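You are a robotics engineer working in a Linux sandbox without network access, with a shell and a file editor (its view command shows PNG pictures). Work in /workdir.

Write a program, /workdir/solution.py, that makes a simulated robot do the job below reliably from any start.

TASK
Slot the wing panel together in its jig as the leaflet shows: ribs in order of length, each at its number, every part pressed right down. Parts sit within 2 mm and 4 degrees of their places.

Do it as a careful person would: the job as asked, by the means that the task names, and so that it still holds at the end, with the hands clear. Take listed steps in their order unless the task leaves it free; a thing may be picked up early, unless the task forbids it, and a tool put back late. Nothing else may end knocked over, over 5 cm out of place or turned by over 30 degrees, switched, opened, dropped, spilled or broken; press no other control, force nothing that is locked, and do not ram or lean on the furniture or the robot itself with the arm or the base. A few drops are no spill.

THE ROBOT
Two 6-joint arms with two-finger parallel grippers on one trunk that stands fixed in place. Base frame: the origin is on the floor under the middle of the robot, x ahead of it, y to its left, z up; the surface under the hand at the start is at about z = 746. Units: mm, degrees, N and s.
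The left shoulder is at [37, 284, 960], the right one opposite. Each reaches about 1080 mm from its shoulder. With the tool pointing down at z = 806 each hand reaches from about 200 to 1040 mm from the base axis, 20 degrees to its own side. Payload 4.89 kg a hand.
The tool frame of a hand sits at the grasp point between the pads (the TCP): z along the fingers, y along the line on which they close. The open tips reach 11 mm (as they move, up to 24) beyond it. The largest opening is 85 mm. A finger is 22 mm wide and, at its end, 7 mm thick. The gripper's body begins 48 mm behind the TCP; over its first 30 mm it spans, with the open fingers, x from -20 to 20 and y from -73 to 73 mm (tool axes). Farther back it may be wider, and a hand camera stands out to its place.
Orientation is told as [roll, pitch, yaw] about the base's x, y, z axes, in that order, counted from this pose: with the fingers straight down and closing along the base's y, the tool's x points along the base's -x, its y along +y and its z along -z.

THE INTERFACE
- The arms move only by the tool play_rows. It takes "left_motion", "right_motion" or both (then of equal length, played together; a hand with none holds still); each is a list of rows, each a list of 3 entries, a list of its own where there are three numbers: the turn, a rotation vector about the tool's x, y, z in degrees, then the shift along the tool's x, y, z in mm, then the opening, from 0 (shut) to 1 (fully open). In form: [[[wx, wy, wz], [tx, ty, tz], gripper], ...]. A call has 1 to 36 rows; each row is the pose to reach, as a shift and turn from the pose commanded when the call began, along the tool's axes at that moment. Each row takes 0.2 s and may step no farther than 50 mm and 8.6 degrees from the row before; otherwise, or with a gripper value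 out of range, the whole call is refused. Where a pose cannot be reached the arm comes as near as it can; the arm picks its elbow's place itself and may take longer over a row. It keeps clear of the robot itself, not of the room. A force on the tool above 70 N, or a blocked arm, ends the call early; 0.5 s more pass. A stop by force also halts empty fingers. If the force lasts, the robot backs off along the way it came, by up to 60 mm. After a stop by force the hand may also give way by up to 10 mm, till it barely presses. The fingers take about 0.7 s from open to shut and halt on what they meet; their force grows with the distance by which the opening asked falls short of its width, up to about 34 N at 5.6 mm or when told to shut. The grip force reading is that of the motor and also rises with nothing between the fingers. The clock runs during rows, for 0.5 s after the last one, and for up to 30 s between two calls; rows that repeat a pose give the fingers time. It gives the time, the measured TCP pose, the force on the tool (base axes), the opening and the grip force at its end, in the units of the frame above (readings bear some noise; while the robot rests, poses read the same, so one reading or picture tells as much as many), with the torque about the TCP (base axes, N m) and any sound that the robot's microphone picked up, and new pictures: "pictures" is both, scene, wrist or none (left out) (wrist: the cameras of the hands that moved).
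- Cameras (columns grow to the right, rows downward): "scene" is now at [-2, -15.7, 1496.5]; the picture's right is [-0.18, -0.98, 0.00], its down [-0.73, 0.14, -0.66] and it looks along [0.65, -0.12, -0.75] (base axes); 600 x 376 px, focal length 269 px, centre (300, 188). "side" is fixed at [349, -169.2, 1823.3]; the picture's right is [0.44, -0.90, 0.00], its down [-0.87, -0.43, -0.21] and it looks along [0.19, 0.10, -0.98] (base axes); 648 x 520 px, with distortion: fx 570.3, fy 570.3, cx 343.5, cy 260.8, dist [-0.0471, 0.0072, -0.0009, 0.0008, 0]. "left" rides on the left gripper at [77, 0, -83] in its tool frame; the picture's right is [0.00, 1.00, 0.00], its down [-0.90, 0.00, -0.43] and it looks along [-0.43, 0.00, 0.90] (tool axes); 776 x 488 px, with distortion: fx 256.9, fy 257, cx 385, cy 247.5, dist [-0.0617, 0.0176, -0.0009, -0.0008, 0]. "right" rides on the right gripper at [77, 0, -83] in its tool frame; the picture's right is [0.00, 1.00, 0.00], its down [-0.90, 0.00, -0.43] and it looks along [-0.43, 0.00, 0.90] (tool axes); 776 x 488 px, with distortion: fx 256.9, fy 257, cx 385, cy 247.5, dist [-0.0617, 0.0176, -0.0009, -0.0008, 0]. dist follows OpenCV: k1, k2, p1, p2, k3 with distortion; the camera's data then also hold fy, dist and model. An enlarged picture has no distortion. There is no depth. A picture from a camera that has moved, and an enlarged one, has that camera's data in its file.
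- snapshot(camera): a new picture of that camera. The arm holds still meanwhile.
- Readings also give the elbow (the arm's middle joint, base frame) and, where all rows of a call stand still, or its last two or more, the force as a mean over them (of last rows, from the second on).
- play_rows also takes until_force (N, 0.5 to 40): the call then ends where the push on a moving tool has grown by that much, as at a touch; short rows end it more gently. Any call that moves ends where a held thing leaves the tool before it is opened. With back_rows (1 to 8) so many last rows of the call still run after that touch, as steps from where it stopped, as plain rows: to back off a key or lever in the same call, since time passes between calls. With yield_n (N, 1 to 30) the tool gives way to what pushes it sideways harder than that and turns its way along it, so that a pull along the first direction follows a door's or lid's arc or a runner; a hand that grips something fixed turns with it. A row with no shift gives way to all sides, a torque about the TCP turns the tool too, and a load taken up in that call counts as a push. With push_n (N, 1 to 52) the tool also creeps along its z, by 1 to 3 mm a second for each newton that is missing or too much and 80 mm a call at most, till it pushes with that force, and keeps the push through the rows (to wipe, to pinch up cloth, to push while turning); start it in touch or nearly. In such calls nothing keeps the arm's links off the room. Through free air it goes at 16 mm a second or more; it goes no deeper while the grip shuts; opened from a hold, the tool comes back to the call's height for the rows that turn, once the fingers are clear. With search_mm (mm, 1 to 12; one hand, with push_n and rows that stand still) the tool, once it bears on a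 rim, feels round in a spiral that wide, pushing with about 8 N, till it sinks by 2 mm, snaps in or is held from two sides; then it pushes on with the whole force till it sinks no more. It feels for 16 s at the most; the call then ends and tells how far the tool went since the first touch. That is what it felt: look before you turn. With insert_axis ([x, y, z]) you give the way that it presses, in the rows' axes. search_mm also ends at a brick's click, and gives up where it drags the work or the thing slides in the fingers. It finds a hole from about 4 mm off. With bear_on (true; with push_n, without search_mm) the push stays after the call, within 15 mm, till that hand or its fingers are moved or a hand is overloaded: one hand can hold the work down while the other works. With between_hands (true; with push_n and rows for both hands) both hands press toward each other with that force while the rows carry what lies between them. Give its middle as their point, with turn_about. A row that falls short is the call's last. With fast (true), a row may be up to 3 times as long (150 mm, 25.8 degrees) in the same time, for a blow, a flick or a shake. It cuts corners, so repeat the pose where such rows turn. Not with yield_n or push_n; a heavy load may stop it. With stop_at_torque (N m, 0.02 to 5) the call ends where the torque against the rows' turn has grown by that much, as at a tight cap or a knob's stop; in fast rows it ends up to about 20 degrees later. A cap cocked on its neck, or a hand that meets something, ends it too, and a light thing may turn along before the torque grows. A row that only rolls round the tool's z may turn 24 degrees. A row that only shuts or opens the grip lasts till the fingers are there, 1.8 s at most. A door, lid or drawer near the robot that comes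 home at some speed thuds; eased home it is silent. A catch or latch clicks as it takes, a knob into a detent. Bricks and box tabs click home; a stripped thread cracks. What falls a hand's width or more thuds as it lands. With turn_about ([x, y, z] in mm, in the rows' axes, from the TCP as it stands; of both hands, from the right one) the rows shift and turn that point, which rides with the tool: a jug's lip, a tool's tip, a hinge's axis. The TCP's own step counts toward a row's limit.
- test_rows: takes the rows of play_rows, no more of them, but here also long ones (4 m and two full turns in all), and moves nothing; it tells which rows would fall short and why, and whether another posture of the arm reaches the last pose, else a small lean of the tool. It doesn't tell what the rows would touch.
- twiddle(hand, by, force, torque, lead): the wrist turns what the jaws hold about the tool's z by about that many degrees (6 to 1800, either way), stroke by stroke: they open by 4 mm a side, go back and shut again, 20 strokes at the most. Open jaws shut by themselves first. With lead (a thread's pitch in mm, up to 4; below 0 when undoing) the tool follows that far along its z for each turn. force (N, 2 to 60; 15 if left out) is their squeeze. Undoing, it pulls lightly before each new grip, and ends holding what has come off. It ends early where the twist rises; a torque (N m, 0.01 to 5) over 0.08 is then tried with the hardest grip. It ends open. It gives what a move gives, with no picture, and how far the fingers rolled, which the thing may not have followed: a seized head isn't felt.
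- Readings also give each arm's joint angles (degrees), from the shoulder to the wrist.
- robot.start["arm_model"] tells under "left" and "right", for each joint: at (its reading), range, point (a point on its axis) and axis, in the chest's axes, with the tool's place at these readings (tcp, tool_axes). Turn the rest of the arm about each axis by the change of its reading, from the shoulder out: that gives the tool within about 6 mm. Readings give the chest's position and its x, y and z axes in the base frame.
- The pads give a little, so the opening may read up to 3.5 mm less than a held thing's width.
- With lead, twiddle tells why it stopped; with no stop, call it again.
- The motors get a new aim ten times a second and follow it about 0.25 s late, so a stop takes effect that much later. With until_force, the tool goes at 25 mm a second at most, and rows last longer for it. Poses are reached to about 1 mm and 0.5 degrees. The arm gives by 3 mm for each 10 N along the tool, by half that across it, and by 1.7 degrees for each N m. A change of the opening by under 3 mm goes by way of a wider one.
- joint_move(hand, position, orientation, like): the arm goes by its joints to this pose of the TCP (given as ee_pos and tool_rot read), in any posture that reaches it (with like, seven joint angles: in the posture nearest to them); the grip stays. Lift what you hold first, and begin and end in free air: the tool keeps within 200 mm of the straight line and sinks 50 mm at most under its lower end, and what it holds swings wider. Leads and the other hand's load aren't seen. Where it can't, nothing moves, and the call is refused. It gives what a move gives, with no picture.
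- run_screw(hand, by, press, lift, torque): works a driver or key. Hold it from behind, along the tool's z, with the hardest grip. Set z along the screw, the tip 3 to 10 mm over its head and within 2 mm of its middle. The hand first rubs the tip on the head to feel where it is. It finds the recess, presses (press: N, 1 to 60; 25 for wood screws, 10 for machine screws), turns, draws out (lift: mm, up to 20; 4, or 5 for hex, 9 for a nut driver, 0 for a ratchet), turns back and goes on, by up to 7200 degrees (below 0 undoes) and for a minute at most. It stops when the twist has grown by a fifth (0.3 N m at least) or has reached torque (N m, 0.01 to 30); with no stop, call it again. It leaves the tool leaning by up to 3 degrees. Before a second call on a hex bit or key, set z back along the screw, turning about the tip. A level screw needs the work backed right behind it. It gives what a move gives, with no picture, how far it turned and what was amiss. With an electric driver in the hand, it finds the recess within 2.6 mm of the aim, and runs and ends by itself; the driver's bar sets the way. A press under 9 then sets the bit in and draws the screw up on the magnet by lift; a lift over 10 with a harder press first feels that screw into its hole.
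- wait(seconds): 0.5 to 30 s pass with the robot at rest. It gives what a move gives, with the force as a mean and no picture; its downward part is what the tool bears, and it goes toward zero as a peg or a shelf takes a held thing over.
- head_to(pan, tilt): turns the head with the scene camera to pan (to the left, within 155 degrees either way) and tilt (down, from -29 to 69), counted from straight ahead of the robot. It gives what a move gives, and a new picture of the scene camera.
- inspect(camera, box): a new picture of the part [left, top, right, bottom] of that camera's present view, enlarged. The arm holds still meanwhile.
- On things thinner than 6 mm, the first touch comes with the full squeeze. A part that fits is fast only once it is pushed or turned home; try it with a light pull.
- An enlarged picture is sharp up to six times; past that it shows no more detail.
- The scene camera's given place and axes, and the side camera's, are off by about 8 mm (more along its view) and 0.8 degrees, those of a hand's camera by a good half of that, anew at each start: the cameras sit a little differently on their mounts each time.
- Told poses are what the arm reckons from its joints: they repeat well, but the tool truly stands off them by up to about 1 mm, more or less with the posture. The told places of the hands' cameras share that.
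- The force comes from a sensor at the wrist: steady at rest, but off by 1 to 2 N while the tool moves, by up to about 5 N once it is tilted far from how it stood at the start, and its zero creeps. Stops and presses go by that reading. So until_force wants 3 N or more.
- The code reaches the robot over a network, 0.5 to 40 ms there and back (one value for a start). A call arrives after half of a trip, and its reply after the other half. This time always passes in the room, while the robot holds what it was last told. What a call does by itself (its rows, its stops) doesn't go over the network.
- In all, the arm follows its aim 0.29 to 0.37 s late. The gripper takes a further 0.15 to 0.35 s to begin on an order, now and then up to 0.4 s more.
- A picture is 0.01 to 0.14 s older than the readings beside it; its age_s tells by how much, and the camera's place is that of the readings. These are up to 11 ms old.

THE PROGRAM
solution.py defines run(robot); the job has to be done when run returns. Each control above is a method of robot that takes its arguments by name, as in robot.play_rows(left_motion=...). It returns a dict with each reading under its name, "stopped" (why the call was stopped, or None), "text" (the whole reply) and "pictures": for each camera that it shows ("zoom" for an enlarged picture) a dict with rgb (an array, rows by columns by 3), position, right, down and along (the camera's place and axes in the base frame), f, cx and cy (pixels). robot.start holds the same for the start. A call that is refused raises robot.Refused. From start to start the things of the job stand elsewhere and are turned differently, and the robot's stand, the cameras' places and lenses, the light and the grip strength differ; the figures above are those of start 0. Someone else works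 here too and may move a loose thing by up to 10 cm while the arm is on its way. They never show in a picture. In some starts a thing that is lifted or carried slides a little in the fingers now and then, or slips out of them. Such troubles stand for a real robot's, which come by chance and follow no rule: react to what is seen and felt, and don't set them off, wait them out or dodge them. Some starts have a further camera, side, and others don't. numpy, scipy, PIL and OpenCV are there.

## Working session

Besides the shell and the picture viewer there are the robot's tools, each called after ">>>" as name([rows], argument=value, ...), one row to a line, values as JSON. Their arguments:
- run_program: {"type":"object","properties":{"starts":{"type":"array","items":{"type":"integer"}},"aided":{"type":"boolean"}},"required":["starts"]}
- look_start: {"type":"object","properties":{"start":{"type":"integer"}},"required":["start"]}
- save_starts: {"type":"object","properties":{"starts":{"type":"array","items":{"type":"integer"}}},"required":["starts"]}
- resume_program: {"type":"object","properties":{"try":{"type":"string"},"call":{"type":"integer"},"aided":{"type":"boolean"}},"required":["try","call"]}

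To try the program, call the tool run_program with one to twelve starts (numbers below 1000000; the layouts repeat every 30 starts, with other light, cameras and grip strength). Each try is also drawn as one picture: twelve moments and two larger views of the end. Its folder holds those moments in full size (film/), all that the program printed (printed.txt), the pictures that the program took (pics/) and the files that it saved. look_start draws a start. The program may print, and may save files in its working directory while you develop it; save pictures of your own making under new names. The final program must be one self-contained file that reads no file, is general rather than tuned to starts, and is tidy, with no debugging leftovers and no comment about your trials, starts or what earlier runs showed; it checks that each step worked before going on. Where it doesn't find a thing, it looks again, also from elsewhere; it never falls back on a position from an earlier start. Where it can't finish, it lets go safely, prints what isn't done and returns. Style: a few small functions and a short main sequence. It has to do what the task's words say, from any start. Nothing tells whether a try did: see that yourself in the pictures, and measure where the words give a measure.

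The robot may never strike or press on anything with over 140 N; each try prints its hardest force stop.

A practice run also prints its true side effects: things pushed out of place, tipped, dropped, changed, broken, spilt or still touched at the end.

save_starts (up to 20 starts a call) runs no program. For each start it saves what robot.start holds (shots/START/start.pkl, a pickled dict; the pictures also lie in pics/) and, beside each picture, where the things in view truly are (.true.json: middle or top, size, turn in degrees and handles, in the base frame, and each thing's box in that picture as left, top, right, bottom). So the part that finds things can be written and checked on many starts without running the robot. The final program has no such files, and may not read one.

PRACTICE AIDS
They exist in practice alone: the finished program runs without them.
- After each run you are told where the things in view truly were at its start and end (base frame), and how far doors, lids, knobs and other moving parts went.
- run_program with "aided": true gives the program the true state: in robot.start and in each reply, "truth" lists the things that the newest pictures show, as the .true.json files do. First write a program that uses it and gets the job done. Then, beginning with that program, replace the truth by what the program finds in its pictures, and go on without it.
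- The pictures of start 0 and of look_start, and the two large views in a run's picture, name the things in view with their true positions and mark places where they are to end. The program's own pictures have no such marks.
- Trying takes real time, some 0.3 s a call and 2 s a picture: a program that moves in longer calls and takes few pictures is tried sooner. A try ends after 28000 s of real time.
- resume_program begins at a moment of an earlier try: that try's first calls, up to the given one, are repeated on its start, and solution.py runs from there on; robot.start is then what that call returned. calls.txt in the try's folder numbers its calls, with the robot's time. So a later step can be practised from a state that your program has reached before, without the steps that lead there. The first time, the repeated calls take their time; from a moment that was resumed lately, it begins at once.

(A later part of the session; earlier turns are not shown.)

```bash
cd /workdir; cat src/c_view.py src/d_fit.py src/e_hand.py
```

```text
# ---------------------------------------------------------------- pictures and the jig

class View:
    """A picture with its camera's pose."""

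    def __init__(self, picture):
        self.told = np.eye(4)
        axes = np.transpose([picture["right"], picture["down"], picture["along"]])
        self.told[:3, :3] = Rotation.from_matrix(axes).as_matrix()
        self.told[:3, 3] = picture["position"]
        self.pose = self.told
        self.focal = np.array([picture["f"], picture.get("fy", picture["f"])])
        self.centre = np.array([picture["cx"], picture["cy"]]) - .5
        self.dist = picture.get("dist", np.zeros(5))
        self.image = np.log(picture["rgb"].astype(np.float32) + 12)
        self.blinds = []

    @property
    def eye(self):
        return self.pose[:3, 3]

    def pixels(self, points):
        local = carry(inv(self.pose), points)
        depth = np.maximum(local[..., 2], 1e-3)
        x, y = local[..., 0] / depth, local[..., 1] / depth
        k1, k2, p1, p2 = self.dist[:4]
        r2 = np.minimum(x * x + y * y, 5)
        radial = 1 + k1 * r2 + k2 * r2 * r2
        bent = np.stack([x * radial + 2 * p1 * x * y + p2 * (r2 + 2 * x * x),
                         y * radial + 2 * p2 * x * y + p1 * (r2 + 2 * y * y)], -1)
        return np.clip(bent * self.focal + self.centre, -9e3, 9e3)

    def read(self, pixels):
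        """Log colours at these pixels; NaN outside the picture."""
        grid = pixels.astype(np.float32).reshape(len(pixels), -1, 2)
        values = cv2.remap(self.image, grid, None, cv2.INTER_LINEAR, borderValue=(np.nan,) * 3)
        return values.reshape(*pixels.shape[:-1], 3)

    def colours(self, points):
        return self.read(self.pixels(points))


def plane(xs, ys, z):
    return np.stack(np.broadcast_arrays(xs[:, None], ys[None, :], z), -1)


def peak(values, index):
    """The offset of a sampled peak from its index."""
    before, at, after = values[index - 1:index + 2]
    return (after - before) / (2 * (2 * at - before - after) + 1e-9)


def spot_board(view, z):
    """The score and rough pose of the white board with its two fences, near the height z."""
    cell, centre = 5.0, np.array([88, 0, 0])
    xs, ys = np.arange(150, 1250, cell), np.arange(-900, 900, cell)
    blue = view.colours(plane(xs, ys, z))[..., 2]
    blue = np.nan_to_num(blue, nan=np.nanmedian(blue))
    span = np.arange(-48, 49) * cell
    best = (0, None)
    for yaw in np.arange(-40, 41, 2):
        x, y, _ = np.moveaxis(carry(flat(yaw=-yaw), plane(span, span, 0)) + centre, -1, 0)
        board = (abs(x - 88) < 127) & (abs(y) < 185)
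        fence = (abs(abs(y) - 171) < 6) & (x > -20) & (x < np.where(y > 0, 205, 122))
        rim = (abs(x - 88) < 152) & (abs(y) < 207)
        wanted = np.where(board & ~fence, 1 / (board & ~fence).sum(), 0)
        wanted -= np.where(rim & (wanted == 0), 1 / (rim & (wanted == 0)).sum(), 0)
        score = cv2.matchTemplate(blue, wanted.astype(np.float32), cv2.TM_CCORR)
        row, col = np.unravel_index(score.argmax(), score.shape)
        if score[row, col] > best[0]:
            best = score[row, col], flat(xs[row + 48], ys[col + 48], z, yaw) @ flat(*-centre)
    return best


def plan_rays(view, reach):
    """Finds the printed double lines near where they should be: their numbers and rays."""
    across = np.arange(-reach - 11, reach + 11.1, .25)
    shifts = np.arange(-reach, reach + .1, .25)
    middle, normal = np.insert(PLAN[:, :2], 2, 0, 1), np.insert(PLAN[:, 2:4], 2, 0, 1)
    grid = (middle[:, None, None] + normal[:, None, None] * across[:, None, None]
            + np.cross(normal, [0, 0, 1])[:, None, None] * np.arange(-2, 3)[:, None])
    grey = view.colours(grid).mean((2, 3))
    lines = np.maximum(gaussian_filter1d(grey, 2.4, order=2) * 16, 0)
    paper = gaussian_filter1d(grey, 4)
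    numbers, found = [], []
    for i, gap in enumerate(PLAN[:, 4]):
        pair = np.sqrt(np.interp(shifts - gap / 2, across, lines[i]) * np.interp(shifts + gap / 2, across, lines[i]))
        k = pair.argmax()
        around = paper[i, abs(across - shifts[k]) < gap / 2 + 2]
        if 0 < k < len(shifts) - 1 and pair[k] > .015 and around.min() > 4.2 and np.ptp(around) < .35:
            numbers.append(i)
            found.append(middle[i] + normal[i] * (shifts[k] + peak(pair, k) / 4))
    return np.array(numbers, int), carry(inv(view.pose), np.reshape(found, (-1, 3)))


def plan_misses(camera, numbers, rays):
    rays = rays @ camera[:3, :3].T
    hits = camera[:2, 3] - rays[:, :2] * (camera[2, 3] / rays[:, 2:])
    return ((hits - PLAN[numbers, :2]) * PLAN[numbers, 2:4]).sum(1)


def fit_plan(views, jig, mount):
    """Fits the jig's pose and the camera's error on its mount to the plan in these views."""
    def poses(v):
        return jig @ flat(*v[:4]), frame(v[4:7], v[7:])

    def misses(v):
        board, error = poses(v)
        return np.concatenate([plan_misses(inv(board) @ view.told @ error, *found)
                               for view, found in zip(views, seen)])

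    values = np.r_[0, 0, 0, 0, mount[:3, 3], turn_of(mount)]
    for reach in (13, 9, 4, 2, 1.5):
        for view in views:
            view.pose = inv(poses(values)[0]) @ view.told @ poses(values)[1]
        seen = [plan_rays(view, reach) for view in views]
        values = least_squares(lambda v: np.r_[misses(v), v[4:7] * .02, v[7:] * .2, v[:4] * .002], values,
                               loss="cauchy", f_scale=reach / 8).x
    return *poses(values), np.sum(abs(misses(values)) < .4) / len(views) / len(PLAN)


# ---------------------------------------------------------------- fitting parts to pictures

def seen_edges(part, pose, view, others):
    """Which of the part's edge points this view should show."""
    points = carry(pose, part.points)
    towards = unit(view.eye - points) @ pose[:3, :3]
    facing = np.maximum(*((towards * normals).sum(1) for normals in part.normals)) > .03
    pixels = view.pixels(points)
    shown = facing & (pixels > 3).all(1) & (pixels < np.array(view.image.shape[1::-1]) - 4).all(1)
    for solid, where in [(part, pose), *view.blinds, *others]:
        if shown.any():
            shown[shown] = ~solid.hides(where, points[shown], view.eye)
    return shown


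def edge_profiles(part, pose, view, shown, offsets, blur):
    """Edge strength across each shown point, and how a step of the part moves the point."""
    points = part.points[shown]
    pixels = view.pixels(carry(pose, points))
    along = unit(view.pixels(carry(pose, points + part.tangents[shown] * .1)) - pixels)
    across = along[:, ::-1] * [1, -1]
    scale = view.focal[0] / np.maximum(carry(inv(view.pose) @ pose, points)[:, 2:], 20)
    grid = pixels[:, None, None] + scale[:, None, None] * (
        across[:, None, None] * offsets[:, None, None] + along[:, None, None] * np.linspace(-.8, .8, 5)[:, None])
    sigma = max(blur, .7 / np.median(scale)) / (offsets[1] - offsets[0])
    slope = gaussian_filter1d(view.read(grid).mean(2), sigma, axis=1, order=1) * sigma * 2.5
    step = np.nan_to_num(norm(slope, axis=2))
    moves = [((view.pixels(carry(pose @ frame(d[:3], d[3:]), points)) - pixels) * across).sum(1) / scale[:, 0] * 100
             for d in np.eye(6) / 100]
    return step / (step + .25), np.transpose(moves)


def fit_part(part, pose, views, play, others=(), fine=.12):
    """Moves the part, within play (shift and turn in its own axes), onto the views' edges.

    Returns the pose and the share of its long edges and of its short edges that were found.
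    """
    play, moved = np.array(play, float), np.zeros(6)
    lever = np.array([1, 1, 1, .3, part.length / 115, part.length / 115])
    reach = (play * lever).max()
    while True:
        blur = max(reach / 14, fine)
        offsets = np.linspace(-2.5 * reach - 3, 2.5 * reach + 3, 161)
        masks = [seen_edges(part, pose, view, others) for view in views]
        if sum(mask.sum() for mask in masks) < 12:
            return pose, 0.0, 0.0
        found = [edge_profiles(part, pose, view, mask, offsets, blur) for view, mask in zip(views, masks) if mask.any()]
        strength, moves = (np.concatenate(column) for column in zip(*found))

        def support(steps):
            index = np.clip((steps @ moves.T - offsets[0]) / (offsets[1] - offsets[0]), 0, 159.99)
            whole, rows = index.astype(int), np.arange(len(moves))
            return strength[rows, whole] * (1 - index + whole) + strength[rows, whole + 1] * (index - whole)

        best, span = np.zeros(6), np.minimum(play, reach / lever)
        for a, b in [(1, 5), (2, 4), (0, 2), (0, 4), (1, 3), (1, 2), (1, 5), (0, 1)]:
            if span[a] or span[b]:
                steps = np.tile(best, (441, 1))
                steps[:, [a, b]] += np.mgrid[-10:11, -10:11].reshape(2, -1).T / 10 * span[[a, b]]
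                strain = ((steps + moved) / (play + 1e-6)) ** 2
                best = steps[(support(steps).sum(1) - .3 * (strain + strain ** 4).sum(1)).argmax()]
        pose, moved = pose @ frame(best[:3], best[3:]), moved + best
        if reach < .4:
            break
        reach /= 2.6
    at = support(best)
    beside = np.minimum(*(np.array([np.interp(o + side, offsets, row) for o, row in zip(moves @ best, strength)])
                          for side in (-1.6, 1.6)))
    hit = (at > .2) & (at > 1.5 * beside)
    long = abs(np.concatenate([part.tangents[mask] for mask in masks])[:, 0]) > .8
    return pose, hit[long].sum() / max(long.sum(), 8), hit[~long].sum() / max((~long).sum(), 2)


# ---------------------------------------------------------------- the hands

CAMERA = frame((77, 0, -83)) @ np.array([[0, -.9023, -.4311, 0], [1, 0, 0, 0], [0, -.4311, .9023, 0], [0, 0, 0, 1]])
FINGER = Solid([(-12, -24), (12, -24), (12, 1), (-12, 1)], 9)
KNUCKLE = Solid([(-20, -100), (20, -100), (20, -24), (-20, -24)], 44)
PALM = Solid([(-38, -120), (38, -120), (38, -46), (-38, -46)], 80)


class Hand:
    """One arm, with its camera, moved and read in the jig's frame."""

    def __init__(self, robot, side, jig):
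        self.robot, self.side, self.jig = robot, side, jig
        self.sign = 1 if side == "left" else -1
        self.mount = np.eye(4)
        self.gap = 85.0
        self.other = None
        self.note(robot.start)

    def note(self, reply):
        roll, pitch, yaw = reply[f"{self.side}_tool_rot"]
        self.told = tool(*reply[f"{self.side}_ee_pos"], yaw, pitch, roll)
        self.opening = reply[f"{self.side}_opening"]
        self.force = np.array(reply[f"{self.side}_ft_force"]) @ self.jig[:3, :3]

    @property
    def pose(self):
        return inv(self.jig) @ self.told

    def play(self, poses, **options):
        """Runs through these poses, given in the tool's present frame."""
        rows = [[turn_of(pose).tolist(), pose[:3, 3].tolist(), self.gap / 85] for pose in poses]
        reply = self.robot.play_rows(**{f"{self.side}_motion": rows}, **options)
        self.note(reply)
        self.other.note(reply)
        return reply

    def move(self, *targets, gap=None, stride=40, **options):
        """Goes straight from pose to pose."""
        self.gap = self.gap if gap is None else gap
        path, last = [], self.pose
        for target in targets:
            swing = (yaw_of(target @ DOWN) - yaw_of(last @ DOWN))
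            lean = turn_of(inv(flat(yaw=swing) @ last) @ target)
            shift = target[:3, 3] - last[:3, 3]
            count = int(max(norm(shift) / stride, (abs(swing) + norm(lean)) / 8)) + 1
            for share in np.arange(1, count + 1) / count:
                path.append(flat(yaw=swing * share) @ last @ frame(turn=lean * share))
                path[-1][:3, 3] = last[:3, 3] + shift * share
            last = target
        path.append(last)
        while len(path) > 20:
            self.play([inv(self.pose) @ pose for pose in path[:17]])
            path = path[17:]
        return self.play([inv(self.pose) @ pose for pose in path], **options)

    def settle(self, target, within=.15):
        """Goes to a pose in free air and takes out what is left of the error."""
        for _ in range(4):
            self.move(target, stride=15)
            error = inv(self.pose) @ target
            if norm(error[:2, 3]) < within and abs(error[2, 3]) < .5 and abs(turn_of(error)).max() < .13:
                return

    def nudge(self, shift, rows=1, **options):
        """Shifts the commanded pose, along the jig's axes."""
        shift = np.array(shift, float) @ self.pose[:3, :3]
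        return self.play([frame(shift * (k + 1) / rows) for k in range(rows)], **options)

    def grip(self, gap):
        self.gap = gap
        self.play([np.eye(4)] * 2)

    def fingers(self):
        """Solids that stand for the gripper, with their poses."""
        reach = TIP - 13 * (self.opening / 85) ** 2.5
        sides = [(solid, self.pose @ frame((0, side * (self.opening / 2 + out), z)))
                 for solid, out, z in ((FINGER, 4, reach), (FINGER, 4, reach - 14), (KNUCKLE, 19, reach - 10))
                 for side in (-1, 1)]
        return [*sides, (PALM, self.pose)]

    def adopt(self, picture):
        view = View(picture)
        view.pose = inv(self.jig) @ view.told @ self.mount
        view.blinds = self.fingers() + self.other.fingers()
        return view

    def look(self, *targets, **options):
        """Moves and takes a picture."""
        reply = self.move(*targets, targets[-1], pictures="wrist", **options)
        return self.adopt(reply["pictures"][self.side])

    def zoom(self, points):
        """An enlarged picture that holds these points."""
        local = carry(inv(self.pose @ CAMERA @ self.mount), points)
        slopes = local[:, :2] / np.maximum(local[:, 2:], 10)
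        r2 = np.minimum((slopes ** 2).sum(1, keepdims=True), 3)
        pixels = slopes * (1 - .06 * r2 + .018 * r2 ** 2) * self.focal + self.centre
        half = np.clip(np.ptp(pixels, axis=0) / 2 + 12, (66, 42), (380, 240))
        middle = np.clip((pixels.min(0) + pixels.max(0)) / 2, half, self.size - half - 1)
        reply = self.robot.inspect(camera=self.side, box=np.r_[middle - half, middle + half].astype(int).tolist())
        return self.adopt(reply["pictures"]["zoom"])

    def calibrate(self):
        """Finds the jig and the camera's true place by looking at the plan from several sides."""
        first = self.look(tool(130, 0, 190))
        self.focal, self.centre, self.size = first.focal, first.centre, np.array(first.image.shape[1::-1])
        first.pose = first.told
        score, self.jig = spot_board(first, self.jig[2, 3])
        if score < .45:
            raise Trouble("the jig is not under the hand")
        turns = [(0, -20, 0), (100, 0, 20), (0, 15, 0), (-100, 0, -20)]
        views = [self.look(tool(90, 0, 110, *turn)) for turn in turns]
        self.jig, self.mount, share = fit_plan([first, *views], *fit_plan([first], self.jig, self.mount)[:2])
        print(self.side, 'cal', self.jig[:3, 3], yaw_of(self.jig), self.mount[:3, 3], turn_of(self.mount), share)  #DBG
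        if share < .5:
            raise Trouble("the plan on the jig was not recognised")

    def rest(self):
        """Rises and goes aside."""
        here = self.pose
        self.move(flat(z=max(0, 110 - here[2, 3])) @ here, tool(-40, 400 * self.sign, 220), gap=85)
```

```bash
cd /workdir; cat dev/dbg.py dev/base2.py dev/show.py dev/build.sh
```

```text
# ---- development helpers
import pickle, time
np.set_printoptions(precision=2, suppress=True, linewidth=170)
def draw(view, items, others=()):
    im = np.clip(np.exp(view.image) - 12, 0, 255).astype(np.uint8)
    im = cv2.resize(im, None, fx=2, fy=2, interpolation=cv2.INTER_CUBIC)
    for part, pose in items:
        m = seen_edges(part, pose, view, others)
        for u in view.pixels(carry(pose, part.points[m])):
            cv2.circle(im, tuple(int(round(a)) for a in (u * 2 + .5) * 4), 5, (0, 80, 255), -1, cv2.LINE_AA, 2)
    return im[..., ::-1]
def p6(T): return np.r_[T[:3, 3], turn_of(T)]
class Logger:
    def __init__(s, robot):
        s.r = robot; s.start = robot.start; s.Refused = robot.Refused; s.truth = list(robot.start.get('truth', [])); s.n = 0; s.times = []; s.last = robot.start
    def __getattr__(s, name):
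        def call(**kw):
            t0 = time.time(); r = getattr(s.r, name)(**kw); s.n += 1
            s.times.append((name, time.time() - t0, r.get('t', 0), len(r.get('pictures') or ())))
            if r.get('truth'): s.truth = r['truth']
            if 't' in r: s.last = r
            snd = [l[:160] for l in r['text'].split('\n') if name in ('play_rows', 'wait') and not l.startswith(('left', 'right', 'chest', 'head', 't:', 'stopped', 'pictures', 'truth')) and l.strip()]
            if r.get('stopped') or snd: print('   [%d t=%s]' % (s.n, r.get('t')), str(r.get('stopped'))[:150], snd)
            return r
        return call
VIEWS = []
def keep(tag, views, **kw):
    out = []
    for v in views:
        d = dict(v.__dict__); d['image'] = cv2.imencode('.png', np.round(np.exp(v.image) - 12).astype(np.uint8))[1]
        d['blinds'] = [([FINGER, KNUCKLE, PALM].index(a), b) for a, b in v.blinds]
        out.append(d)
    VIEWS.append(dict(tag=tag, views=out, **kw))
def dump(): pickle.dump(VIEWS, open('views.pkl', 'wb'))
def load(run):
    L = pickle.load(open(run + '/views.pkl', 'rb'))
    for e in L:
        vs = []
        for d in e['views']:
            v = View.__new__(View); v.__dict__.update(d)
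            v.image = np.log(cv2.imdecode(d['image'], 1).astype(np.float32) + 12)
            v.blinds = [([FINGER, KNUCKLE, PALM][a], b) for a, b in d['blinds']]
            vs.append(v)
        e['views'] = vs
    return L
def true_parts(truth, J):
    out = {}
    for t in truth:
        n = t['name'].replace(' strip', '')
        if n == 'wing rib':
            L = max(t['size']); n = 'rib %d' % round((180 - L) / 9); T = flat(*t['centre'][:2], t['foot_top_z'][0], t['yaw'] + 90) @ flat(45.4 - L / 2)
        elif 'spar' in n or 'edge' in n:
            T = flat(*t['centre'][:2], t['foot_top_z'][0], t['yaw'] + 180)
        else: continue
        out[n] = (inv(J) @ T, t['tilt'], t['foot_top_z'])
    return out
def up(h, z): return flat(z=max(0, z - h.pose[2, 3])) @ h.pose
def run(robot):
    robot = Logger(robot)
    try: go(robot)
    finally:
        dump(); pickle.dump(robot.times, open('times.pkl', 'wb'))
def go(robot):
    score, jig = spot_board(View(robot.start['pictures']['scene']), 752)
    L, R = Hand(robot, 'left', jig), Hand(robot, 'right', jig)
    L.other, R.other = R, L
    L.rest(); R.calibrate()
    sv = [R.look(tool(150, y, 230, 0, 15)) for y in (0, -290, -420)]
    L.calibrate()
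    sv += [L.look(tool(150, y, 230, 0, 15)) for y in (335,)]
    parts = kit()
    T = true_parts(robot.start['truth'], R.jig); T.update(true_parts(robot.truth, R.jig))
    keep('survey', sv, truth=T)
    print('CAL done', robot.n, robot.last['t'])
    for part in parts: part.pose = T[part.name][0]
    def tru(part):
        t = true_parts(robot.truth, R.jig).get(part.name)
        return t and (t[0][:3, 3], round(yaw_of(t[0])), t[1], t[2])
    def pick(h, part, k=None):
        others = [(p, p.pose) for p in parts if p is not part]
        gs = lambda pose: [pose @ flat(part.grip[0], 0, part.grip[1] + TIP, yaw) @ DOWN for yaw in (0, 180)]
        k = int(np.argmin([abs(yaw_of(g @ DOWN)) + abs(yaw_of(part.place @ inv(part.pose) @ g @ DOWN)) for g in gs(part.pose)]))
        for tries in range(3):
            g = gs(part.pose)[k]
            v = h.look(up(h, 90), g @ frame((25 if part.length > 200 else -30, 0, -120 if part.length > 200 else -70)), gap=85)
            pose, a, b = fit_part(part, part.pose, [v], [5, 5, 0, 0, 0, 2], others)
            keep(part.name + ' look', [v], pose=pose)
            print('==', part.name, robot.n, robot.last['t'], 'look', p6(inv(part.pose) @ pose), '%.2f %.2f' % (a, b))
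            t = true_parts(robot.truth, R.jig).get(part.name)
            if t and norm(t[0][:3, 3] - pose[:3, 3]) > 4:
                print('  MOVED', part.pose[:3, 3], yaw_of(part.pose), tru(part)); part.pose = t[0]
                if t[1] > 10: raise Trouble('lying')
                continue
            g = gs(pose)[k]
            v = h.look(flat(z=part.height + 4) @ g, gap=part.width + 12)
            keep(part.name + ' near', [v], pose=pose)
            t = true_parts(robot.truth, R.jig).get(part.name)
            if t and norm(t[0][:3, 3] - pose[:3, 3]) > 4:
                print('  MOVED late', part.pose[:3, 3], yaw_of(part.pose), tru(part)); part.pose = t[0]
                continue
            h.move(g, stride=12)
            h.grip(0)
            print('  shut', p6(inv(g) @ h.pose), h.force, h.opening, robot.last[h.side + '_grasp_force'])
            if h.opening > 2: return inv(h.pose) @ pose
            h.grip(20); h.nudge([0, 0, 40], 2)
        raise Trouble('no grip')
    for part in parts[1:3]:
        if abs(part.pose[1, 3]) < 215 and part.pose[2, 3] > -5:
            if R.pose[1, 3] < -300: L.rest()
            held = pick(R, part)
            R.nudge([0, 0, 40], 3)
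            spot = flat(-110 - 50 * parts.index(part), -20, TABLE, 90)
            if abs(yaw_of(spot @ inv(held) @ DOWN) + 90) > 90: spot = spot @ flat(yaw=180)
            R.move(flat(z=50) @ spot @ inv(held), flat(z=4) @ spot @ inv(held))
            R.nudge([0, 0, -6], 6, until_force=3)
            print('  park', p6(inv(spot) @ R.pose @ held), R.force, R.opening)
            R.grip(part.width + 10); R.nudge([0, 0, 40], 2); part.pose = spot
    for part in parts:
        h = L if 'rib' in part.name else R
        o = h.other
        others = [(p, p.pose) for p in parts if p is not part]
        if part.pose[0, 3] < -100 and 'rib' not in part.name and o.pose[1, 3] < 200: o.rest()
        held = pick(h, part)
        h.nudge([0, 0, 45], 3)
        place = part.place
        if part.symmetric and abs(yaw_of(place @ inv(held) @ DOWN)) > abs(yaw_of(place @ flat(yaw=180) @ inv(held) @ DOWN)): place = place @ flat(yaw=180)
        clear = {'main spar': 12, 'rear spar': 12, 'leading edge': 14, 'trailing edge': 12, 'top spar': 23}.get(part.name, 22)
        hover = flat(z=clear) @ place
        h.move(flat(z=45) @ flat(z=-place[2, 3]) @ place @ inv(held), hover @ inv(held))
        x, y = place[:2, 3]
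        if 'rib' in part.name: ob = tool(x + 20, y - 170, 130, 90, -25)
        else: ob = tool(-150, 40, 150, 0, -35)
        if norm(ob[:3, 3] - o.pose[:3, 3]) > 5: o.move(up(o, 90), ob, gap=85)
        vs = [o.zoom(carry(hover, part.points)), h.zoom(carry(h.pose, [[0, 0, 15], [90, 0, 15]]))]
        p2, a, b = fit_part(part, h.pose @ held, vs, [4, .6, 3, .5, 2, .4], others)
        keep(part.name + ' held', vs, pose=p2)
        print('  held', p6(inv(h.pose @ held) @ p2), '%.2f %.2f' % (a, b), 'opening', h.opening, 'obs', p6(inv(ob) @ o.pose), tru(part))
        if h.opening < 2: raise Trouble('dropped')
        held = inv(h.pose) @ p2
        goal = place @ inv(held)
        h.settle(flat(z=clear) @ goal, .25)
        f0 = h.force.copy()
        err = lambda: p6(inv(place) @ h.pose @ held)
        h.nudge([0, 0, -clear - 2], 8, until_force=4)
        print('    down', err(), h.force - f0)
        for i in range(2):
            if err()[2] < 1.2: break
            ax = 1 if part.length > 200 else 0
            rows = [frame(np.eye(3)[ax] * a) for a in 1.3 * np.sin(np.arange(1, 17) * np.pi / 8)]
            h.play(rows, push_n=5)
            print('    wiggle', err(), h.force - f0)
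        h.play([np.eye(4)] * 3, push_n=15)
        print('    press', err(), h.force - f0)
        h.grip(part.width + 7)
        h.nudge([0, 0, 40], 2)
        v = o.zoom(carry(place, part.points))
        p3, a, b = fit_part(part, place, [v], [3, .5, 4, .5, 2, .4], others)
        keep(part.name + ' after', [v], pose=p3)
        print('  after', p6(inv(place) @ p3), '%.2f %.2f' % (a, b), tru(part))
        part.pose = place
    R.rest(); L.rest()
import sys
exec(open('/workdir/dev/lib.py').read()); exec(open('/workdir/dev/dbg.py').read())
L=load(sys.argv[1]); K={p.name:p for p in kit()}
ims=[]
for pat in sys.argv[2:]:
    for i,e in enumerate(L):
        if e['tag']==pat or str(i)==pat:
            n=[k for k in K if e['tag'].startswith(k)]
            for v in e['views']:
                im=draw(v,[(K[n[0]],e['pose'])] if n and e.get('pose') is not None else [])
                im=cv2.resize(im,(970,610),interpolation=cv2.INTER_AREA); cv2.putText(im,f"{i} {e['tag']}",(5,20),0,.7,(0,255,255),2); ims.append(im)
if len(ims)%2: ims.append(ims[0]*0)
cv2.imwrite('/workdir/pics/s.png',np.vstack([np.hstack(ims[i:i+2]) for i in range(0,len(ims),2)]))
#!/bin/bash
# build.sh [extra files]: concatenates src into solution.py (lib.py is the same, for offline use)
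cd /workdir; cat src/[a-y]_*.py > dev/lib.py; cat dev/lib.py "$@" > solution.py
```

```bash
cd /workdir; ls runs/010_start15 runs/010_start15/film; ls start0/pics; cat runs/010_start15/printed.txt | cut -c1-220 | head -150
```

```text
runs/010_start15:
calls.txt
film
film.png
pics
printed.txt
solution.py
times.pkl
views.pkl

runs/010_start15/film:
00_0s.png
01_32s.png
02_58s.png
03_82s.png
04_107s.png
05_133s.png
06_166s.png
07_208s.png
08_260s.png
09_324s.png
10_405s.png
11_494s.png
000_left.json
000_left.png
000_right.json
000_right.png
000_scene.json
000_scene.png
000_side.json
000_side.png
right cal [538.65 -80.64 751.71] 0.16056179311321864 [-1.49  0.41  5.18] [0.34 0.14 0.47] 0.86171875
left cal [540.08 -80.04 751.84] 0.04829233294199257 [-2.18  2.72 -1.98] [ 0.35  0.14 -0.13] 0.86875
CAL done 15 51.9
== rear spar 17 57.7 look [-1.31  0.42  0.    0.    0.    0.14] 0.95 0.93
  shut [-0.25 -0.35  0.    0.1   0.1  -0.06] [-0.1  0.   0.6] 3.9 41.2
   [23 t=70.2] stopped in row 6 (right hand): the force on the tool changed by as much as was asked; the commanded pose now lies on the row's line, as far along as t []
  park [-0.8   0.44  0.39  0.   -0.1  -0.02] [0.2 0.3 1.5] 3.9
== main spar 26 76.4 look [1.58 0.28 0.   0.   0.   0.15] 0.99 0.96
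  shut [ 0.11  0.38 -0.4   0.   -0.1   0.25] [-0.  -0.3  0.6] 3.9 41.7
  held [-0.88 -0.33  0.1   0.05  0.09 -0.09] 0.97 0.89 opening 3.9 obs [-0.11 -0.23 -0.24 -0.23  0.1  -0.04] (array([23.35,  0.58, 12.29]), -90, 0, [764.0, 784.0])
   [39 t=95.7] stopped in row 8 (right hand): the force on the tool changed by as much as was asked; the commanded pose now lies on the row's line, as far along as t []
    down [ 0.12  0.36  1.99 -0.25 -0.11 -0.  ] [ 0.2 -0.  -0.1]
    wiggle [-0.27  0.3   0.19 -0.15  0.29  0.  ] [1.4 1.4 4.9]
    press [-0.47  0.36  0.09 -0.25  0.29  0.  ] [-2.4  -1.19 14.9 ]
  after [-0.3   0.15  0.32 -0.1  -0.   -0.01] 0.91 0.91 (array([25.35,  0.57,  0.29]), -90, 0, [752.0, 770.0])
== rear spar 47 113.6 look [ 0.64 -0.28  0.    0.    0.    0.1 ] 0.99 0.92
  shut [ 0.23 -0.03  0.01 -0.1  -0.3  -0.34] [ 0.2 -0.3  1. ] 3.9 41.1
  held [-0.43 -0.75  0.6   0.45  0.01  0.35] 0.97 0.80 opening 3.9 obs [ 0.69 -0.03 -0.32  0.03  0.    0.04] (array([71.35, -0.56, 13.29]), -90, 0, [765.0, 778.0])
   [60 t=131.9] stopped in row 8 (right hand): the force on the tool changed by as much as was asked; the commanded pose now lies on the row's line, as far along as t []
    down [-0.16 -0.59  0.41 -0.05  0.01 -0.05] [-0.2  0.1  0.9]
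    press [-0.25 -0.25  0.31  0.05  0.01 -0.05] [-3.51 -2.19 15.7 ]
  after [-0.14 -0.05  0.22 -0.25  0.   -0.04] 0.96 0.86 (array([71.35,  0.44,  0.29]), -90, 0, [752.0, 765.0])
== leading edge 65 139.8 look [-0.45  0.31  0.    0.    0.    0.36] 0.96 0.83
  shut [ 0.32  0.14 -0.4   0.1  -0.2   0.16] [0.  0.  0.6] 9.9 45.3
  held [ 0.    0.42 -0.52 -0.05  0.03  0.  ] 0.99 1.00 opening 9.9 obs [ 0.55  0.27 -0.34  0.03  0.    0.04] (array([-4.65,  0.66, 13.29]), 90, 0, [765.0, 777.0])
   [77 t=156.2] stopped in row 8 (right hand): the force on the tool changed by as much as was asked; the commanded pose now lies on the row's line, as far along as t []
    down [ 0.27 -0.38 -0.13  0.15 -0.17  0.  ] [0.6 0.3 0.6]
    press [ 0.37 -0.37 -0.33 -0.05 -0.17  0.  ] [-0.61 -2.6  14.3 ]
  after [ 0.63  0.22  0.22 -0.2   0.   -0.07] 0.96 1.00 (array([-3.65,  0.66,  0.29]), 90, 0, [752.0, 764.0])
== trailing edge 82 164.3 look [ 1.45 -0.09  0.    0.    0.    0.15] 1.00 1.00
  shut [-0.75  0.41 -0.    0.4   0.    0.05] [-0.4 -0.2  0.9] 15.6 45.2
  held [-0.6   0.59  0.46 -0.05 -0.09 -0.26] 0.92 1.00 opening 15.6 obs [ 0.55  0.17 -0.34  0.03  0.    0.04] (array([145.35,  -0.76,  12.29]), 77, 0, [764.0, 774.0])
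   [94 t=180.6] stopped in row 7 (right hand): the force on the tool changed by as much as was asked; the commanded pose now lies on the row's line, as far along as t []
    down [ 0.28 -0.33  4.64 -0.25 -0.09  0.05] [ 0.   0.3 -0.7]
    wiggle [ 0.08  0.58  0.54 -0.35 -0.39 -0.15] [-0.1  0.   3.9]
    press [ 0.28  0.28  0.34 -0.25 -0.19 -0.15] [-5.8  -0.68 12.8 ]
  after [ 0.23  0.15  0.46  0.2  -0.   -0.08] 0.91 0.90 (array([145.35,   0.24,   0.29]), 77, 0, [752.0, 760.0])
== rib 1 100 192.3 look [-1.62 -0.88  0.    0.    0.    0.12] 1.00 1.00
  shut [-0.33  0.06 -0.08 -0.2  -0.2  -0.09] [ 0.3 -0.6 -0.2] 3.9 41.3
  held [-0.45 -0.28 -0.76 -0.4  -0.05 -0.12] 0.92 0.88 opening 3.9 obs [-0.66  0.1  -0.34  0.13  0.    0.05] (array([ 47.67, 152.51,  22.29]), 0, 0, [774.0, 805.0])
    down [ 0.27 -0.17 -0.67 -0.1  -0.05 -0.06] [-0.7  0.6  3.1]
    press [ 0.37 -0.21 -0.68  0.   -0.05 -0.16] [-4.   2.  16.5]
  after [ 0.3  -0.45 -0.15 -0.4   0.   -0.08] 0.94 0.98 (array([ 47.67, 152.51,   0.29]), 0, 0, [752.0, 782.0])
== rib 2 117 219.0 look [-2.19 -0.78  0.    0.    0.    0.16] 1.00 1.00
  shut [-0.07 -0.14  0.82 -0.   -0.2  -0.05] [ 0.   0.3 -0.5] 3.9 41.6
  held [-0.3   0.   -0.99 -0.25  0.2   0.32] 0.96 0.95 opening 3.9 obs [ 0.25 -0.19  0.45 -0.26 -0.3  -0.13] (array([ 47.07, 114.51,  22.29]), 0, 0, [774.0, 803.0])
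   [130 t=235.0] stopped in row 8 (left hand): the force on the tool changed by as much as was asked; the commanded pose now lies on the row's line, as far along as th []
    down [ 0.21  0.35 -0.51 -0.25 -0.1   0.22] [ 0.3 -0.4  0.1]
    press [ 0.31  0.3  -0.61 -0.15 -0.1   0.22] [-3.7  1.9 16.2]
  after [ 0.15 -0.35 -0.34  0.15 -0.   -0.1 ] 0.96 0.98 (array([ 48.07, 114.51,   0.29]), 0, 0, [752.0, 781.0])
== rib 3 135 241.6 look [-1.38 -0.5   0.    0.    0.    0.2 ] 1.00 1.00
  shut [ 0.35 -0.02  0.22  0.3   0.2  -0.01] [-0.4  0.1 -0.6] 3.9 41.8
  held [-0.8  -0.08 -0.52 -0.4   0.11  0.09] 0.92 0.93 opening 3.9 obs [-0.08 -0.28 -0.28 -0.22  0.1  -0.04] (array([47.46, 76.51, 21.29]), 0, 0, [773.0, 801.0])
   [148 t=258.2] stopped in row 8 (left hand): the force on the tool changed by as much as was asked; the commanded pose now lies on the row's line, as far along as th []
    down [-0.51 -0.06 -0.34  0.3   0.01  0.13] [-0.8 -0.7  1. ]
    press [-0.51 -0.16 -0.44  0.3   0.01  0.13] [-5.2  2.2 16.3]
  after [-0.56 -0.15 -0.55 -0.05 -0.16 -0.24] 0.91 0.95 (array([47.46, 76.51,  0.29]), 0, 0, [752.0, 780.0])
== rib 4 153 266.0 look [-2.19 -0.81  0.    0.    0.    0.2 ] 1.00 1.00
  shut [ 0.5  -0.21 -0.38 -0.3   0.2  -0.01] [0.1 0.8 0.4] 3.9 41.6
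  held [-0.55 -0.36 -0.6  -0.    0.    0.  ] 0.87 0.93 opening 3.9 obs [-0.28  0.02  0.48 -0.22  0.1  -0.04] (array([45.86, 38.52, 22.29]), 0, 0, [774.0, 802.0])
   [166 t=283.9] stopped in row 7 (left hand): the force on the tool changed by as much as was asked; the commanded pose now lies on the row's line, as far along as th []
    down [ 0.    0.25  8.49 -0.    0.    0.04] [-0.4 -0.3  1.4]
    wiggle [ 0.44 -0.15  8.29 -0.    0.1   0.04] [-1.4  0.3  4.9]
    wiggle [ 0.54 -0.85  8.19 -0.    0.1   0.04] [-0.7  0.7  5.8]
    press [ 0.34 -0.55  6.59 -0.    0.1   0.04] [-1.6  1.2 12.8]
  after [-0.4  -0.4  -0.25  0.15  0.   -0.2 ] 0.98 0.98 (array([46.86, 38.51,  0.29]), 0, 1, [752.0, 779.0])
== rib 5 173 298.7 look [-1.6  -0.84  0.    0.    0.    0.22] 1.00 1.00
  shut [-0.13 -0.09 -0.08  0.    0.    0.01] [-0.7  0.4  0.2] 3.9 41.8
  held [-0.88 -0.46 -0.1  -0.25  0.15  0.02] 0.88 0.94 opening 3.9 obs [-0.27  0.23 -0.19 -0.12  0.   -0.04] (array([46.25,  0.52, 22.29]), 0, 0, [774.0, 800.0])
   [186 t=315.3] stopped in row 7 (left hand): the force on the tool changed by as much as was asked; the commanded pose now lies on the row's line, as far along as th []
    down [ 0.65 -0.67  8.88 -0.25  0.25  0.08] [ 0.6 -0.5  1.3]
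    wiggle [ 0.31 -0.43  8.68 -0.35  0.15  0.08] [-0.3 -0.9  7.1]
    wiggle [ 0.46 -0.73  8.78 -0.35  0.05  0.08] [ 0.2 -1.1  5.3]
    press [ 0.41 -0.83  8.38 -0.35  0.15  0.08] [-3.1  1.8 15.9]
  after [ 0.3  -0.1  -1.26  0.1  -0.2  -0.32] 0.25 0.30 (array([48.25,  0.51,  8.29]), 0, 1, [760.0, 787.0])
== rib 6 193 331.1 look [-2.28 -0.81  0.    0.    0.    0.07] 1.00 1.00
  shut [-0.14 -0.31 -0.58  0.3  -0.1  -0.04] [-0.1  0.3 -0.2] 3.9 41.0
  held [-0.74 -0.54 -0.    0.05  0.19  0.08] 0.82 0.93 opening 3.9 obs [-0.54  0.03  0.16 -0.12  0.   -0.04] (array([ 46.64, -37.49,  22.29]), 0, 0, [774.0, 799.0])
   [206 t=347.8] stopped in row 7 (left hand): the force on the tool changed by as much as was asked; the commanded pose now lies on the row's line, as far along as th []
    down [ 0.43 -0.37  8.97 -0.05 -0.21 -0.21] [-0.3 -0.9  0.8]
    wiggle [-0.13 -0.67  8.68 -0.05 -0.11 -0.21] [0.2 0.6 4.2]
    wiggle [ 0.21 -0.77  8.58 -0.05 -0.01 -0.31] [-1.4  0.9  5.5]
    press [-0.13 -0.53  7.88 -0.15 -0.11 -0.21] [-3.   0.9 15.2]
  after [-0.69 -0.1  -0.43  0.    0.19  0.16] 0.91 1.00 (array([ 47.64, -38.49,   0.29]), 0, 0, [752.0, 777.0])
== rib 7 213 363.2 look [-1.76 -0.72  0.    0.    0.    0.23] 1.00 1.00
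  shut [-0.08  0.2  -0.18  0.1  -0.2   0.22] [-0.  -0.2 -0.2] 3.9 41.5
  held [-0.93  0.3  -0.3  -0.25  0.2  -0.12] 0.76 0.85 opening 3.9 obs [-0.09  0.44 -0.05 -0.12  0.   -0.04] (array([ 49.04, -75.49,  21.29]), 0, 0, [773.0, 797.0])
   [226 t=379.8] stopped in row 7 (left hand): the force on the tool changed by as much as was asked; the commanded pose now lies on the row's line, as far along as th []
    down [-0.35  0.57  8.68  0.25 -0.    0.35] [0. 0. 1.]
    wiggle [0.04 0.07 8.39 0.25 0.2  0.35] [-1.4  0.3  4.7]
    wiggle [ 0.14 -0.08  8.39  0.15  0.2   0.35] [-1.1  0.7  4.9]
    press [-0.16 -0.14  7.89  0.05  0.2   0.35] [-2.4  0.8 13.4]
  after [-0.04  0.2  -1.61  0.3  -0.05 -0.07] 0.24 0.32 (array([ 48.04, -75.49,   8.29]), 0, 1, [760.0, 785.0])
== rib 8 233 395.5 look [-2.73 -0.81  0.    0.    0.    0.28] 1.00 1.00
  shut [ 0.41 -0.32 -0.08  0.    0.    0.07] [-0.1  1.8  0.4] 3.9 41.4
  held [-1.08 -0.15 -0.21  0.    0.14  0.06] 0.82 0.88 opening 3.9 obs [ 0.05 -0.05 -0.23 -0.12  0.   -0.04] (array([  48.43, -113.49,   20.29]), 0, 0, [772.0, 795.0])
   [246 t=413.1] stopped in row 7 (left hand): the force on the tool changed by as much as was asked; the commanded pose now lies on the row's line, as far along as th []
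    down [-0.05 -0.37  8.68  0.1   0.14 -0.22] [0.6 0.5 1.8]
    wiggle [ 0.3  -0.57  8.48  0.1   0.24 -0.22] [-0.5  1.1  6.8]
    wiggle [-0.1  -0.67  8.68  0.1   0.24 -0.12] [-0.7  0.9  4.8]
    press [-0.26 -0.77  8.28  0.1   0.34 -0.12] [-2.5  3.2 16.5]
  after [-0.26 -0.05 -0.74 -0.05  0.16  0.04] 0.22 0.29 (array([  47.43, -114.49,    8.29]), 0, 1, [760.0, 784.0])
== rib 9 253 429.1 look [-1.62 -0.73  0.    0.    0.    0.2 ] 1.00 0.95
  shut [-0.13  0.31  0.22 -0.    0.1   0.19] [ 0.8 -0.4 -0.9] 3.9 41.5
  held [-0.91  0.12  2.67 -0.2  -1.82 -0.16] 0.59 0.79 opening 3.9 obs [-0.4   0.25 -0.24 -0.12  0.   -0.04] (array([  47.82, -151.49,   23.29]), 0, 0, [775.0, 797.0])
   [266 t=446.4] stopped in row 7 (left hand): the force on the tool changed by as much as was asked; the commanded pose now lies on the row's line, as far along as th []
    down [-0.37 -0.59 10.94  0.    0.18 -0.12] [ 0.3 -0.5  1.2]
    wiggle [-0.27 -0.79 10.45  0.    0.38 -0.12] [-0.1  0.4  6.1]
    wiggle [-0.32 -0.89 10.55  0.    0.28 -0.12] [-0.4 -0.1  4.6]
    press [-0.37 -1.14  8.44 -0.1   0.18 -0.12] [ 0.6  1.  13. ]
  after [-0.98  0.    0.02  0.    0.22  0.01] 0.87 0.71 (array([  46.82, -152.49,    0.29]), 0, 0, [752.0, 774.0])
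== top spar 273 463.2 look [1.17 0.   0.   0.   0.   0.12] 0.93 1.00
  shut [ 0.03  0.04  0.1  -0.    0.2   0.02] [-0.1  0.2  0.4] 3.9 40.3
  held [ 0.48  0.3  -0.   -0.05 -0.    0.2 ] 0.97 1.00 opening 3.9 obs [ 0.2  -0.33  0.03  0.01 -0.   -0.12] (array([ 108.68, -239.66,   45.29]), 163, 0, [797.0, 818.0])
   [286 t=483.4] stopped in row 8 (right hand): the force on the tool changed by as much as was asked; the commanded pose now lies on the row's line, as far along as t []
    down [-1.22  0.09  0.35 -0.35  0.2   0.26] [-0.5  0.4  0.9]
    press [-1.12  0.02  0.25 -0.35  0.2   0.16] [-3.7  -0.99 14.1 ]
  after [-1.72  0.3  -0.03 -0.05 -0.02 -0.03] 0.89 0.88 (array([47.34, -1.49, 11.29]), 90, 0, [763.0, 783.0])
```

View /workdir/start0/pics/000_scene.png

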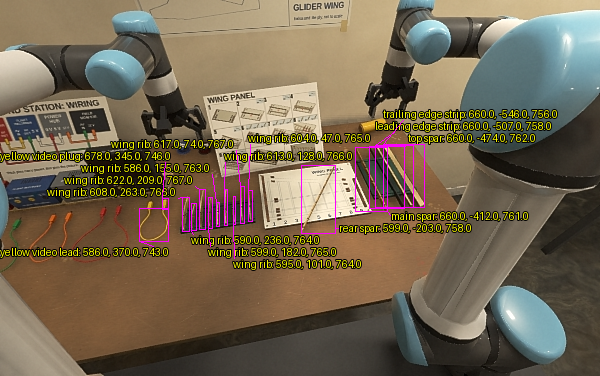

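```bash
cd /workdir/dev; python show.py ../runs/010_start15 survey; cat mont.py; ls ../runs/010_start15/pics | head -30
```

```text
import sys
from PIL import Image
# mont.py out cols rot files...
out,cols,rot=sys.argv[1],int(sys.argv[2]),int(sys.argv[3])
ims=[Image.open(f).convert('RGB').rotate(rot) for f in sys.argv[4:]]
w=max(i.size[0] for i in ims);h=max(i.size[1] for i in ims)
M=Image.new('RGB',(cols*w,((len(ims)+cols-1)//cols)*h))
for j,i in enumerate(ims): M.paste(i,((j%cols)*w,(j//cols)*h))
M.save(out)
000_left.json
000_left.png
000_right.json
000_right.png
000_scene.json
000_scene.png
000_side.json
000_side.png
002_right.json
002_right.png
003_right.json
003_right.png
005_right.json
005_right.png
006_right.json
006_right.png
008_right.json
008_right.png
009_right.json
009_right.png
011_right.json
011_right.png
012_right.json
012_right.png
013_left.json
013_left.png
015_left.json
015_left.png
016_left.json
016_left.png
```

View /workdir/pics/s.png

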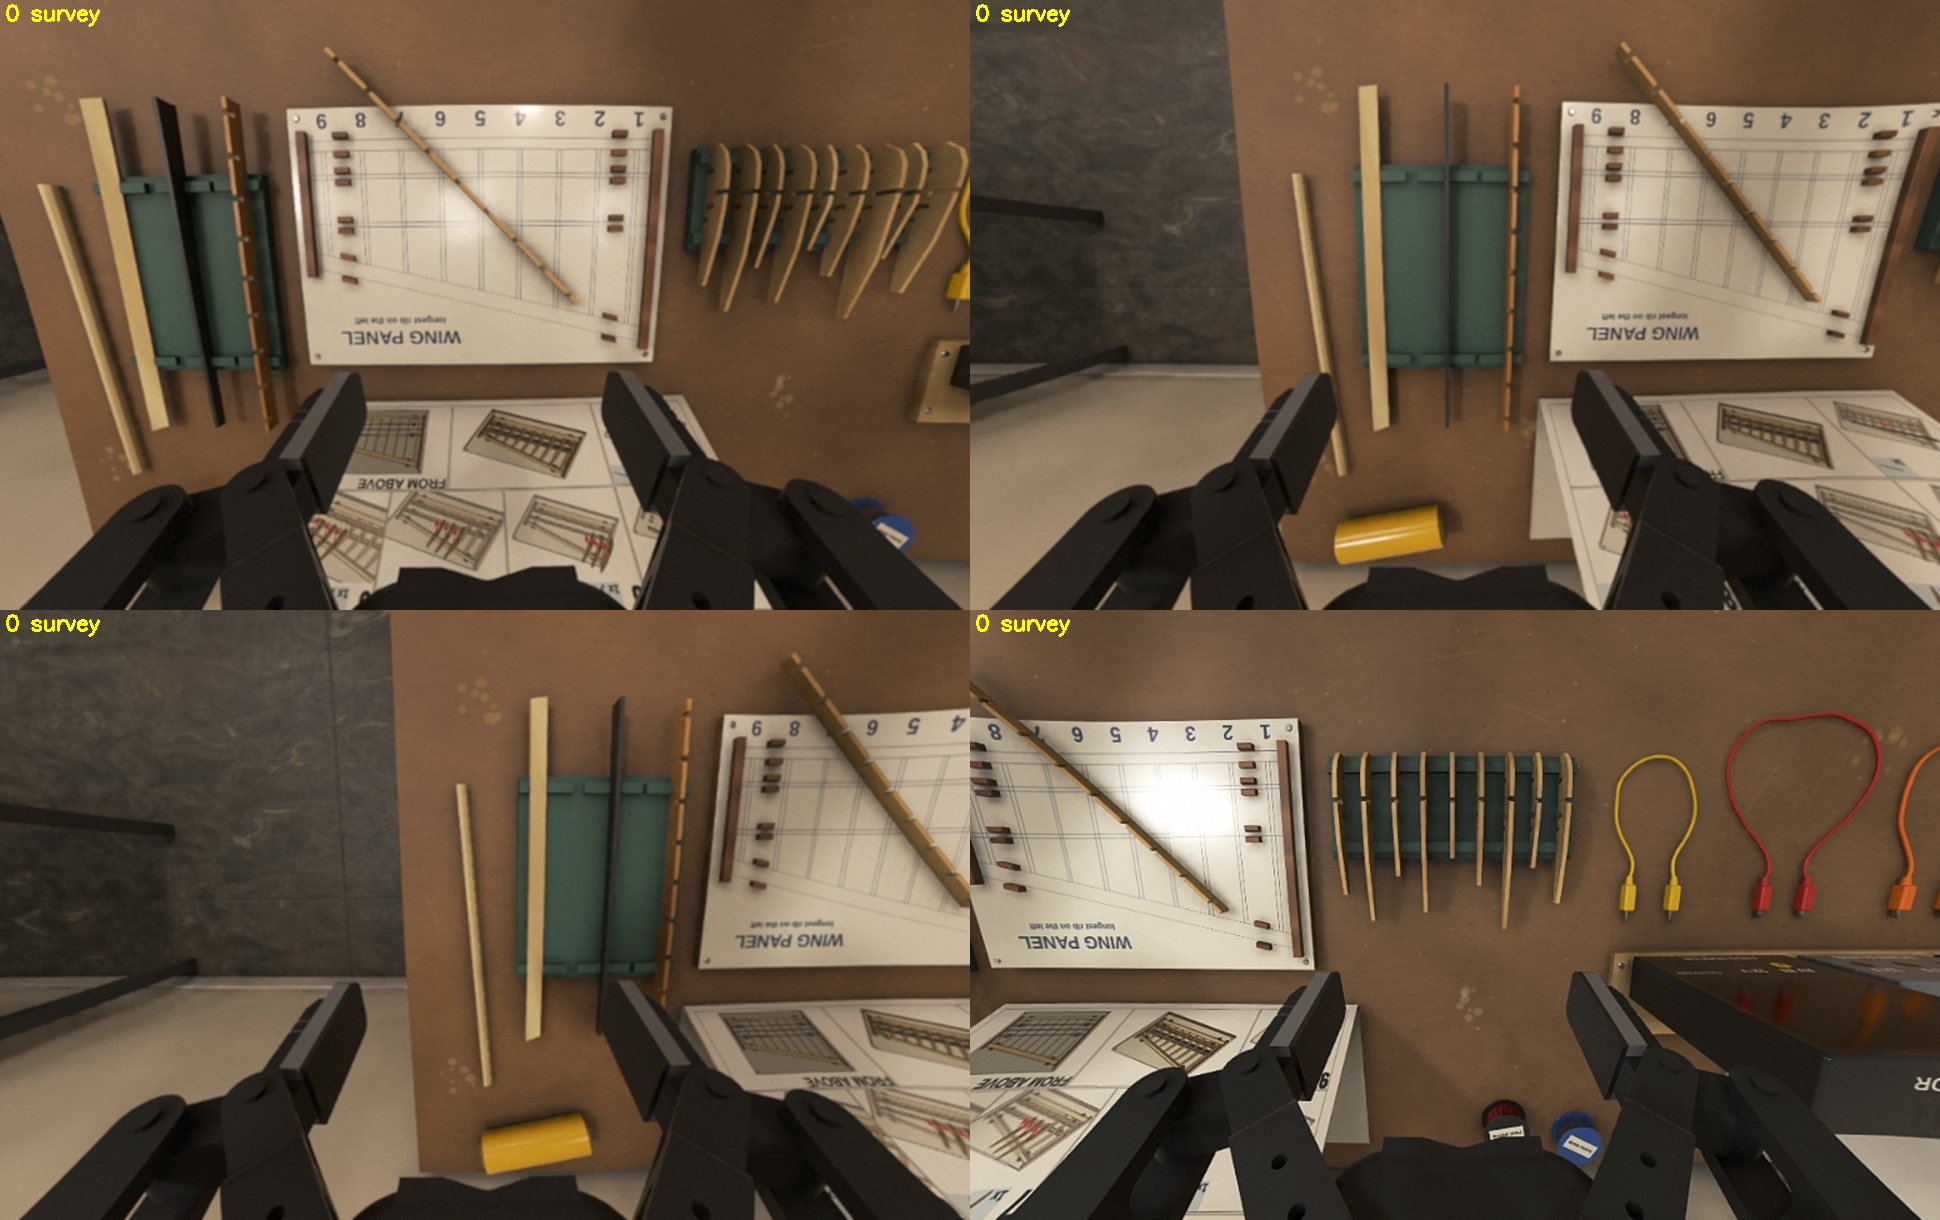

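```bash
cd /workdir; sed -n 178,196p runs/010_start15/calls.txt | cut -c1-200; python - <<'E'
import cv2; print(cv2.__version__, hasattr(cv2,'createLineSegmentDetector'))
import scipy,numpy; print(scipy.__version__, numpy.__version__)
E
grep -n -B3 -A3 "left the tool" runs/008_start2/printed.txt | cut -c1-250
```

```text
178 307.7 s play_rows
179 308.9 s play_rows
180 308.9 s inspect
181 309.0 s inspect
182 310.2 s play_rows
183 311.3 s play_rows
184 312.4 s play_rows
185 313.4 s play_rows
186 315.3 s play_rows
187 319.2 s play_rows
188 323.0 s play_rows
189 324.3 s play_rows
190 326.6 s play_rows
191 327.7 s play_rows
192 327.7 s inspect
193 331.1 s play_rows
194 332.7 s play_rows
195 334.2 s play_rows
196 335.7 s play_rows
4.12.0 True
1.16.1 2.3.5
58-== trailing edge 136 look [-0.31 -1.09  0.    0.    0.    0.  ] 0.992 1.0
59-  at [-0.21 -0.31  0.2   0.4   0.3   0.3 ] [0.  0.4 0.3] 28.0
60-  shut [-0.11  0.19  0.    0.3   0.3   0.3 ] [-0.2  2.5  0.2] 15.7 29.8
61:   [146 t=209.3] stopped in row 2 (right hand): the held thing left the tool; the commanded pose is now the measured one []
62-  held [-2.82 -0.71 -2.53  0.15 -2.3   0.45] 0.4011627906976744 0.3333333333333333 opening 0.0 obs [-175.26   69.97  130.52    0.06  -24.7    -0.17]
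63-     [-0.36 -0.16 11.99] [0.2 0.2 0.2] [-0.09, 0.05, 0.01]
64-     [-0.26 -0.36  9.99] [0.2 0.2 0.4] [-0.08, 0.06, 0.01]
```

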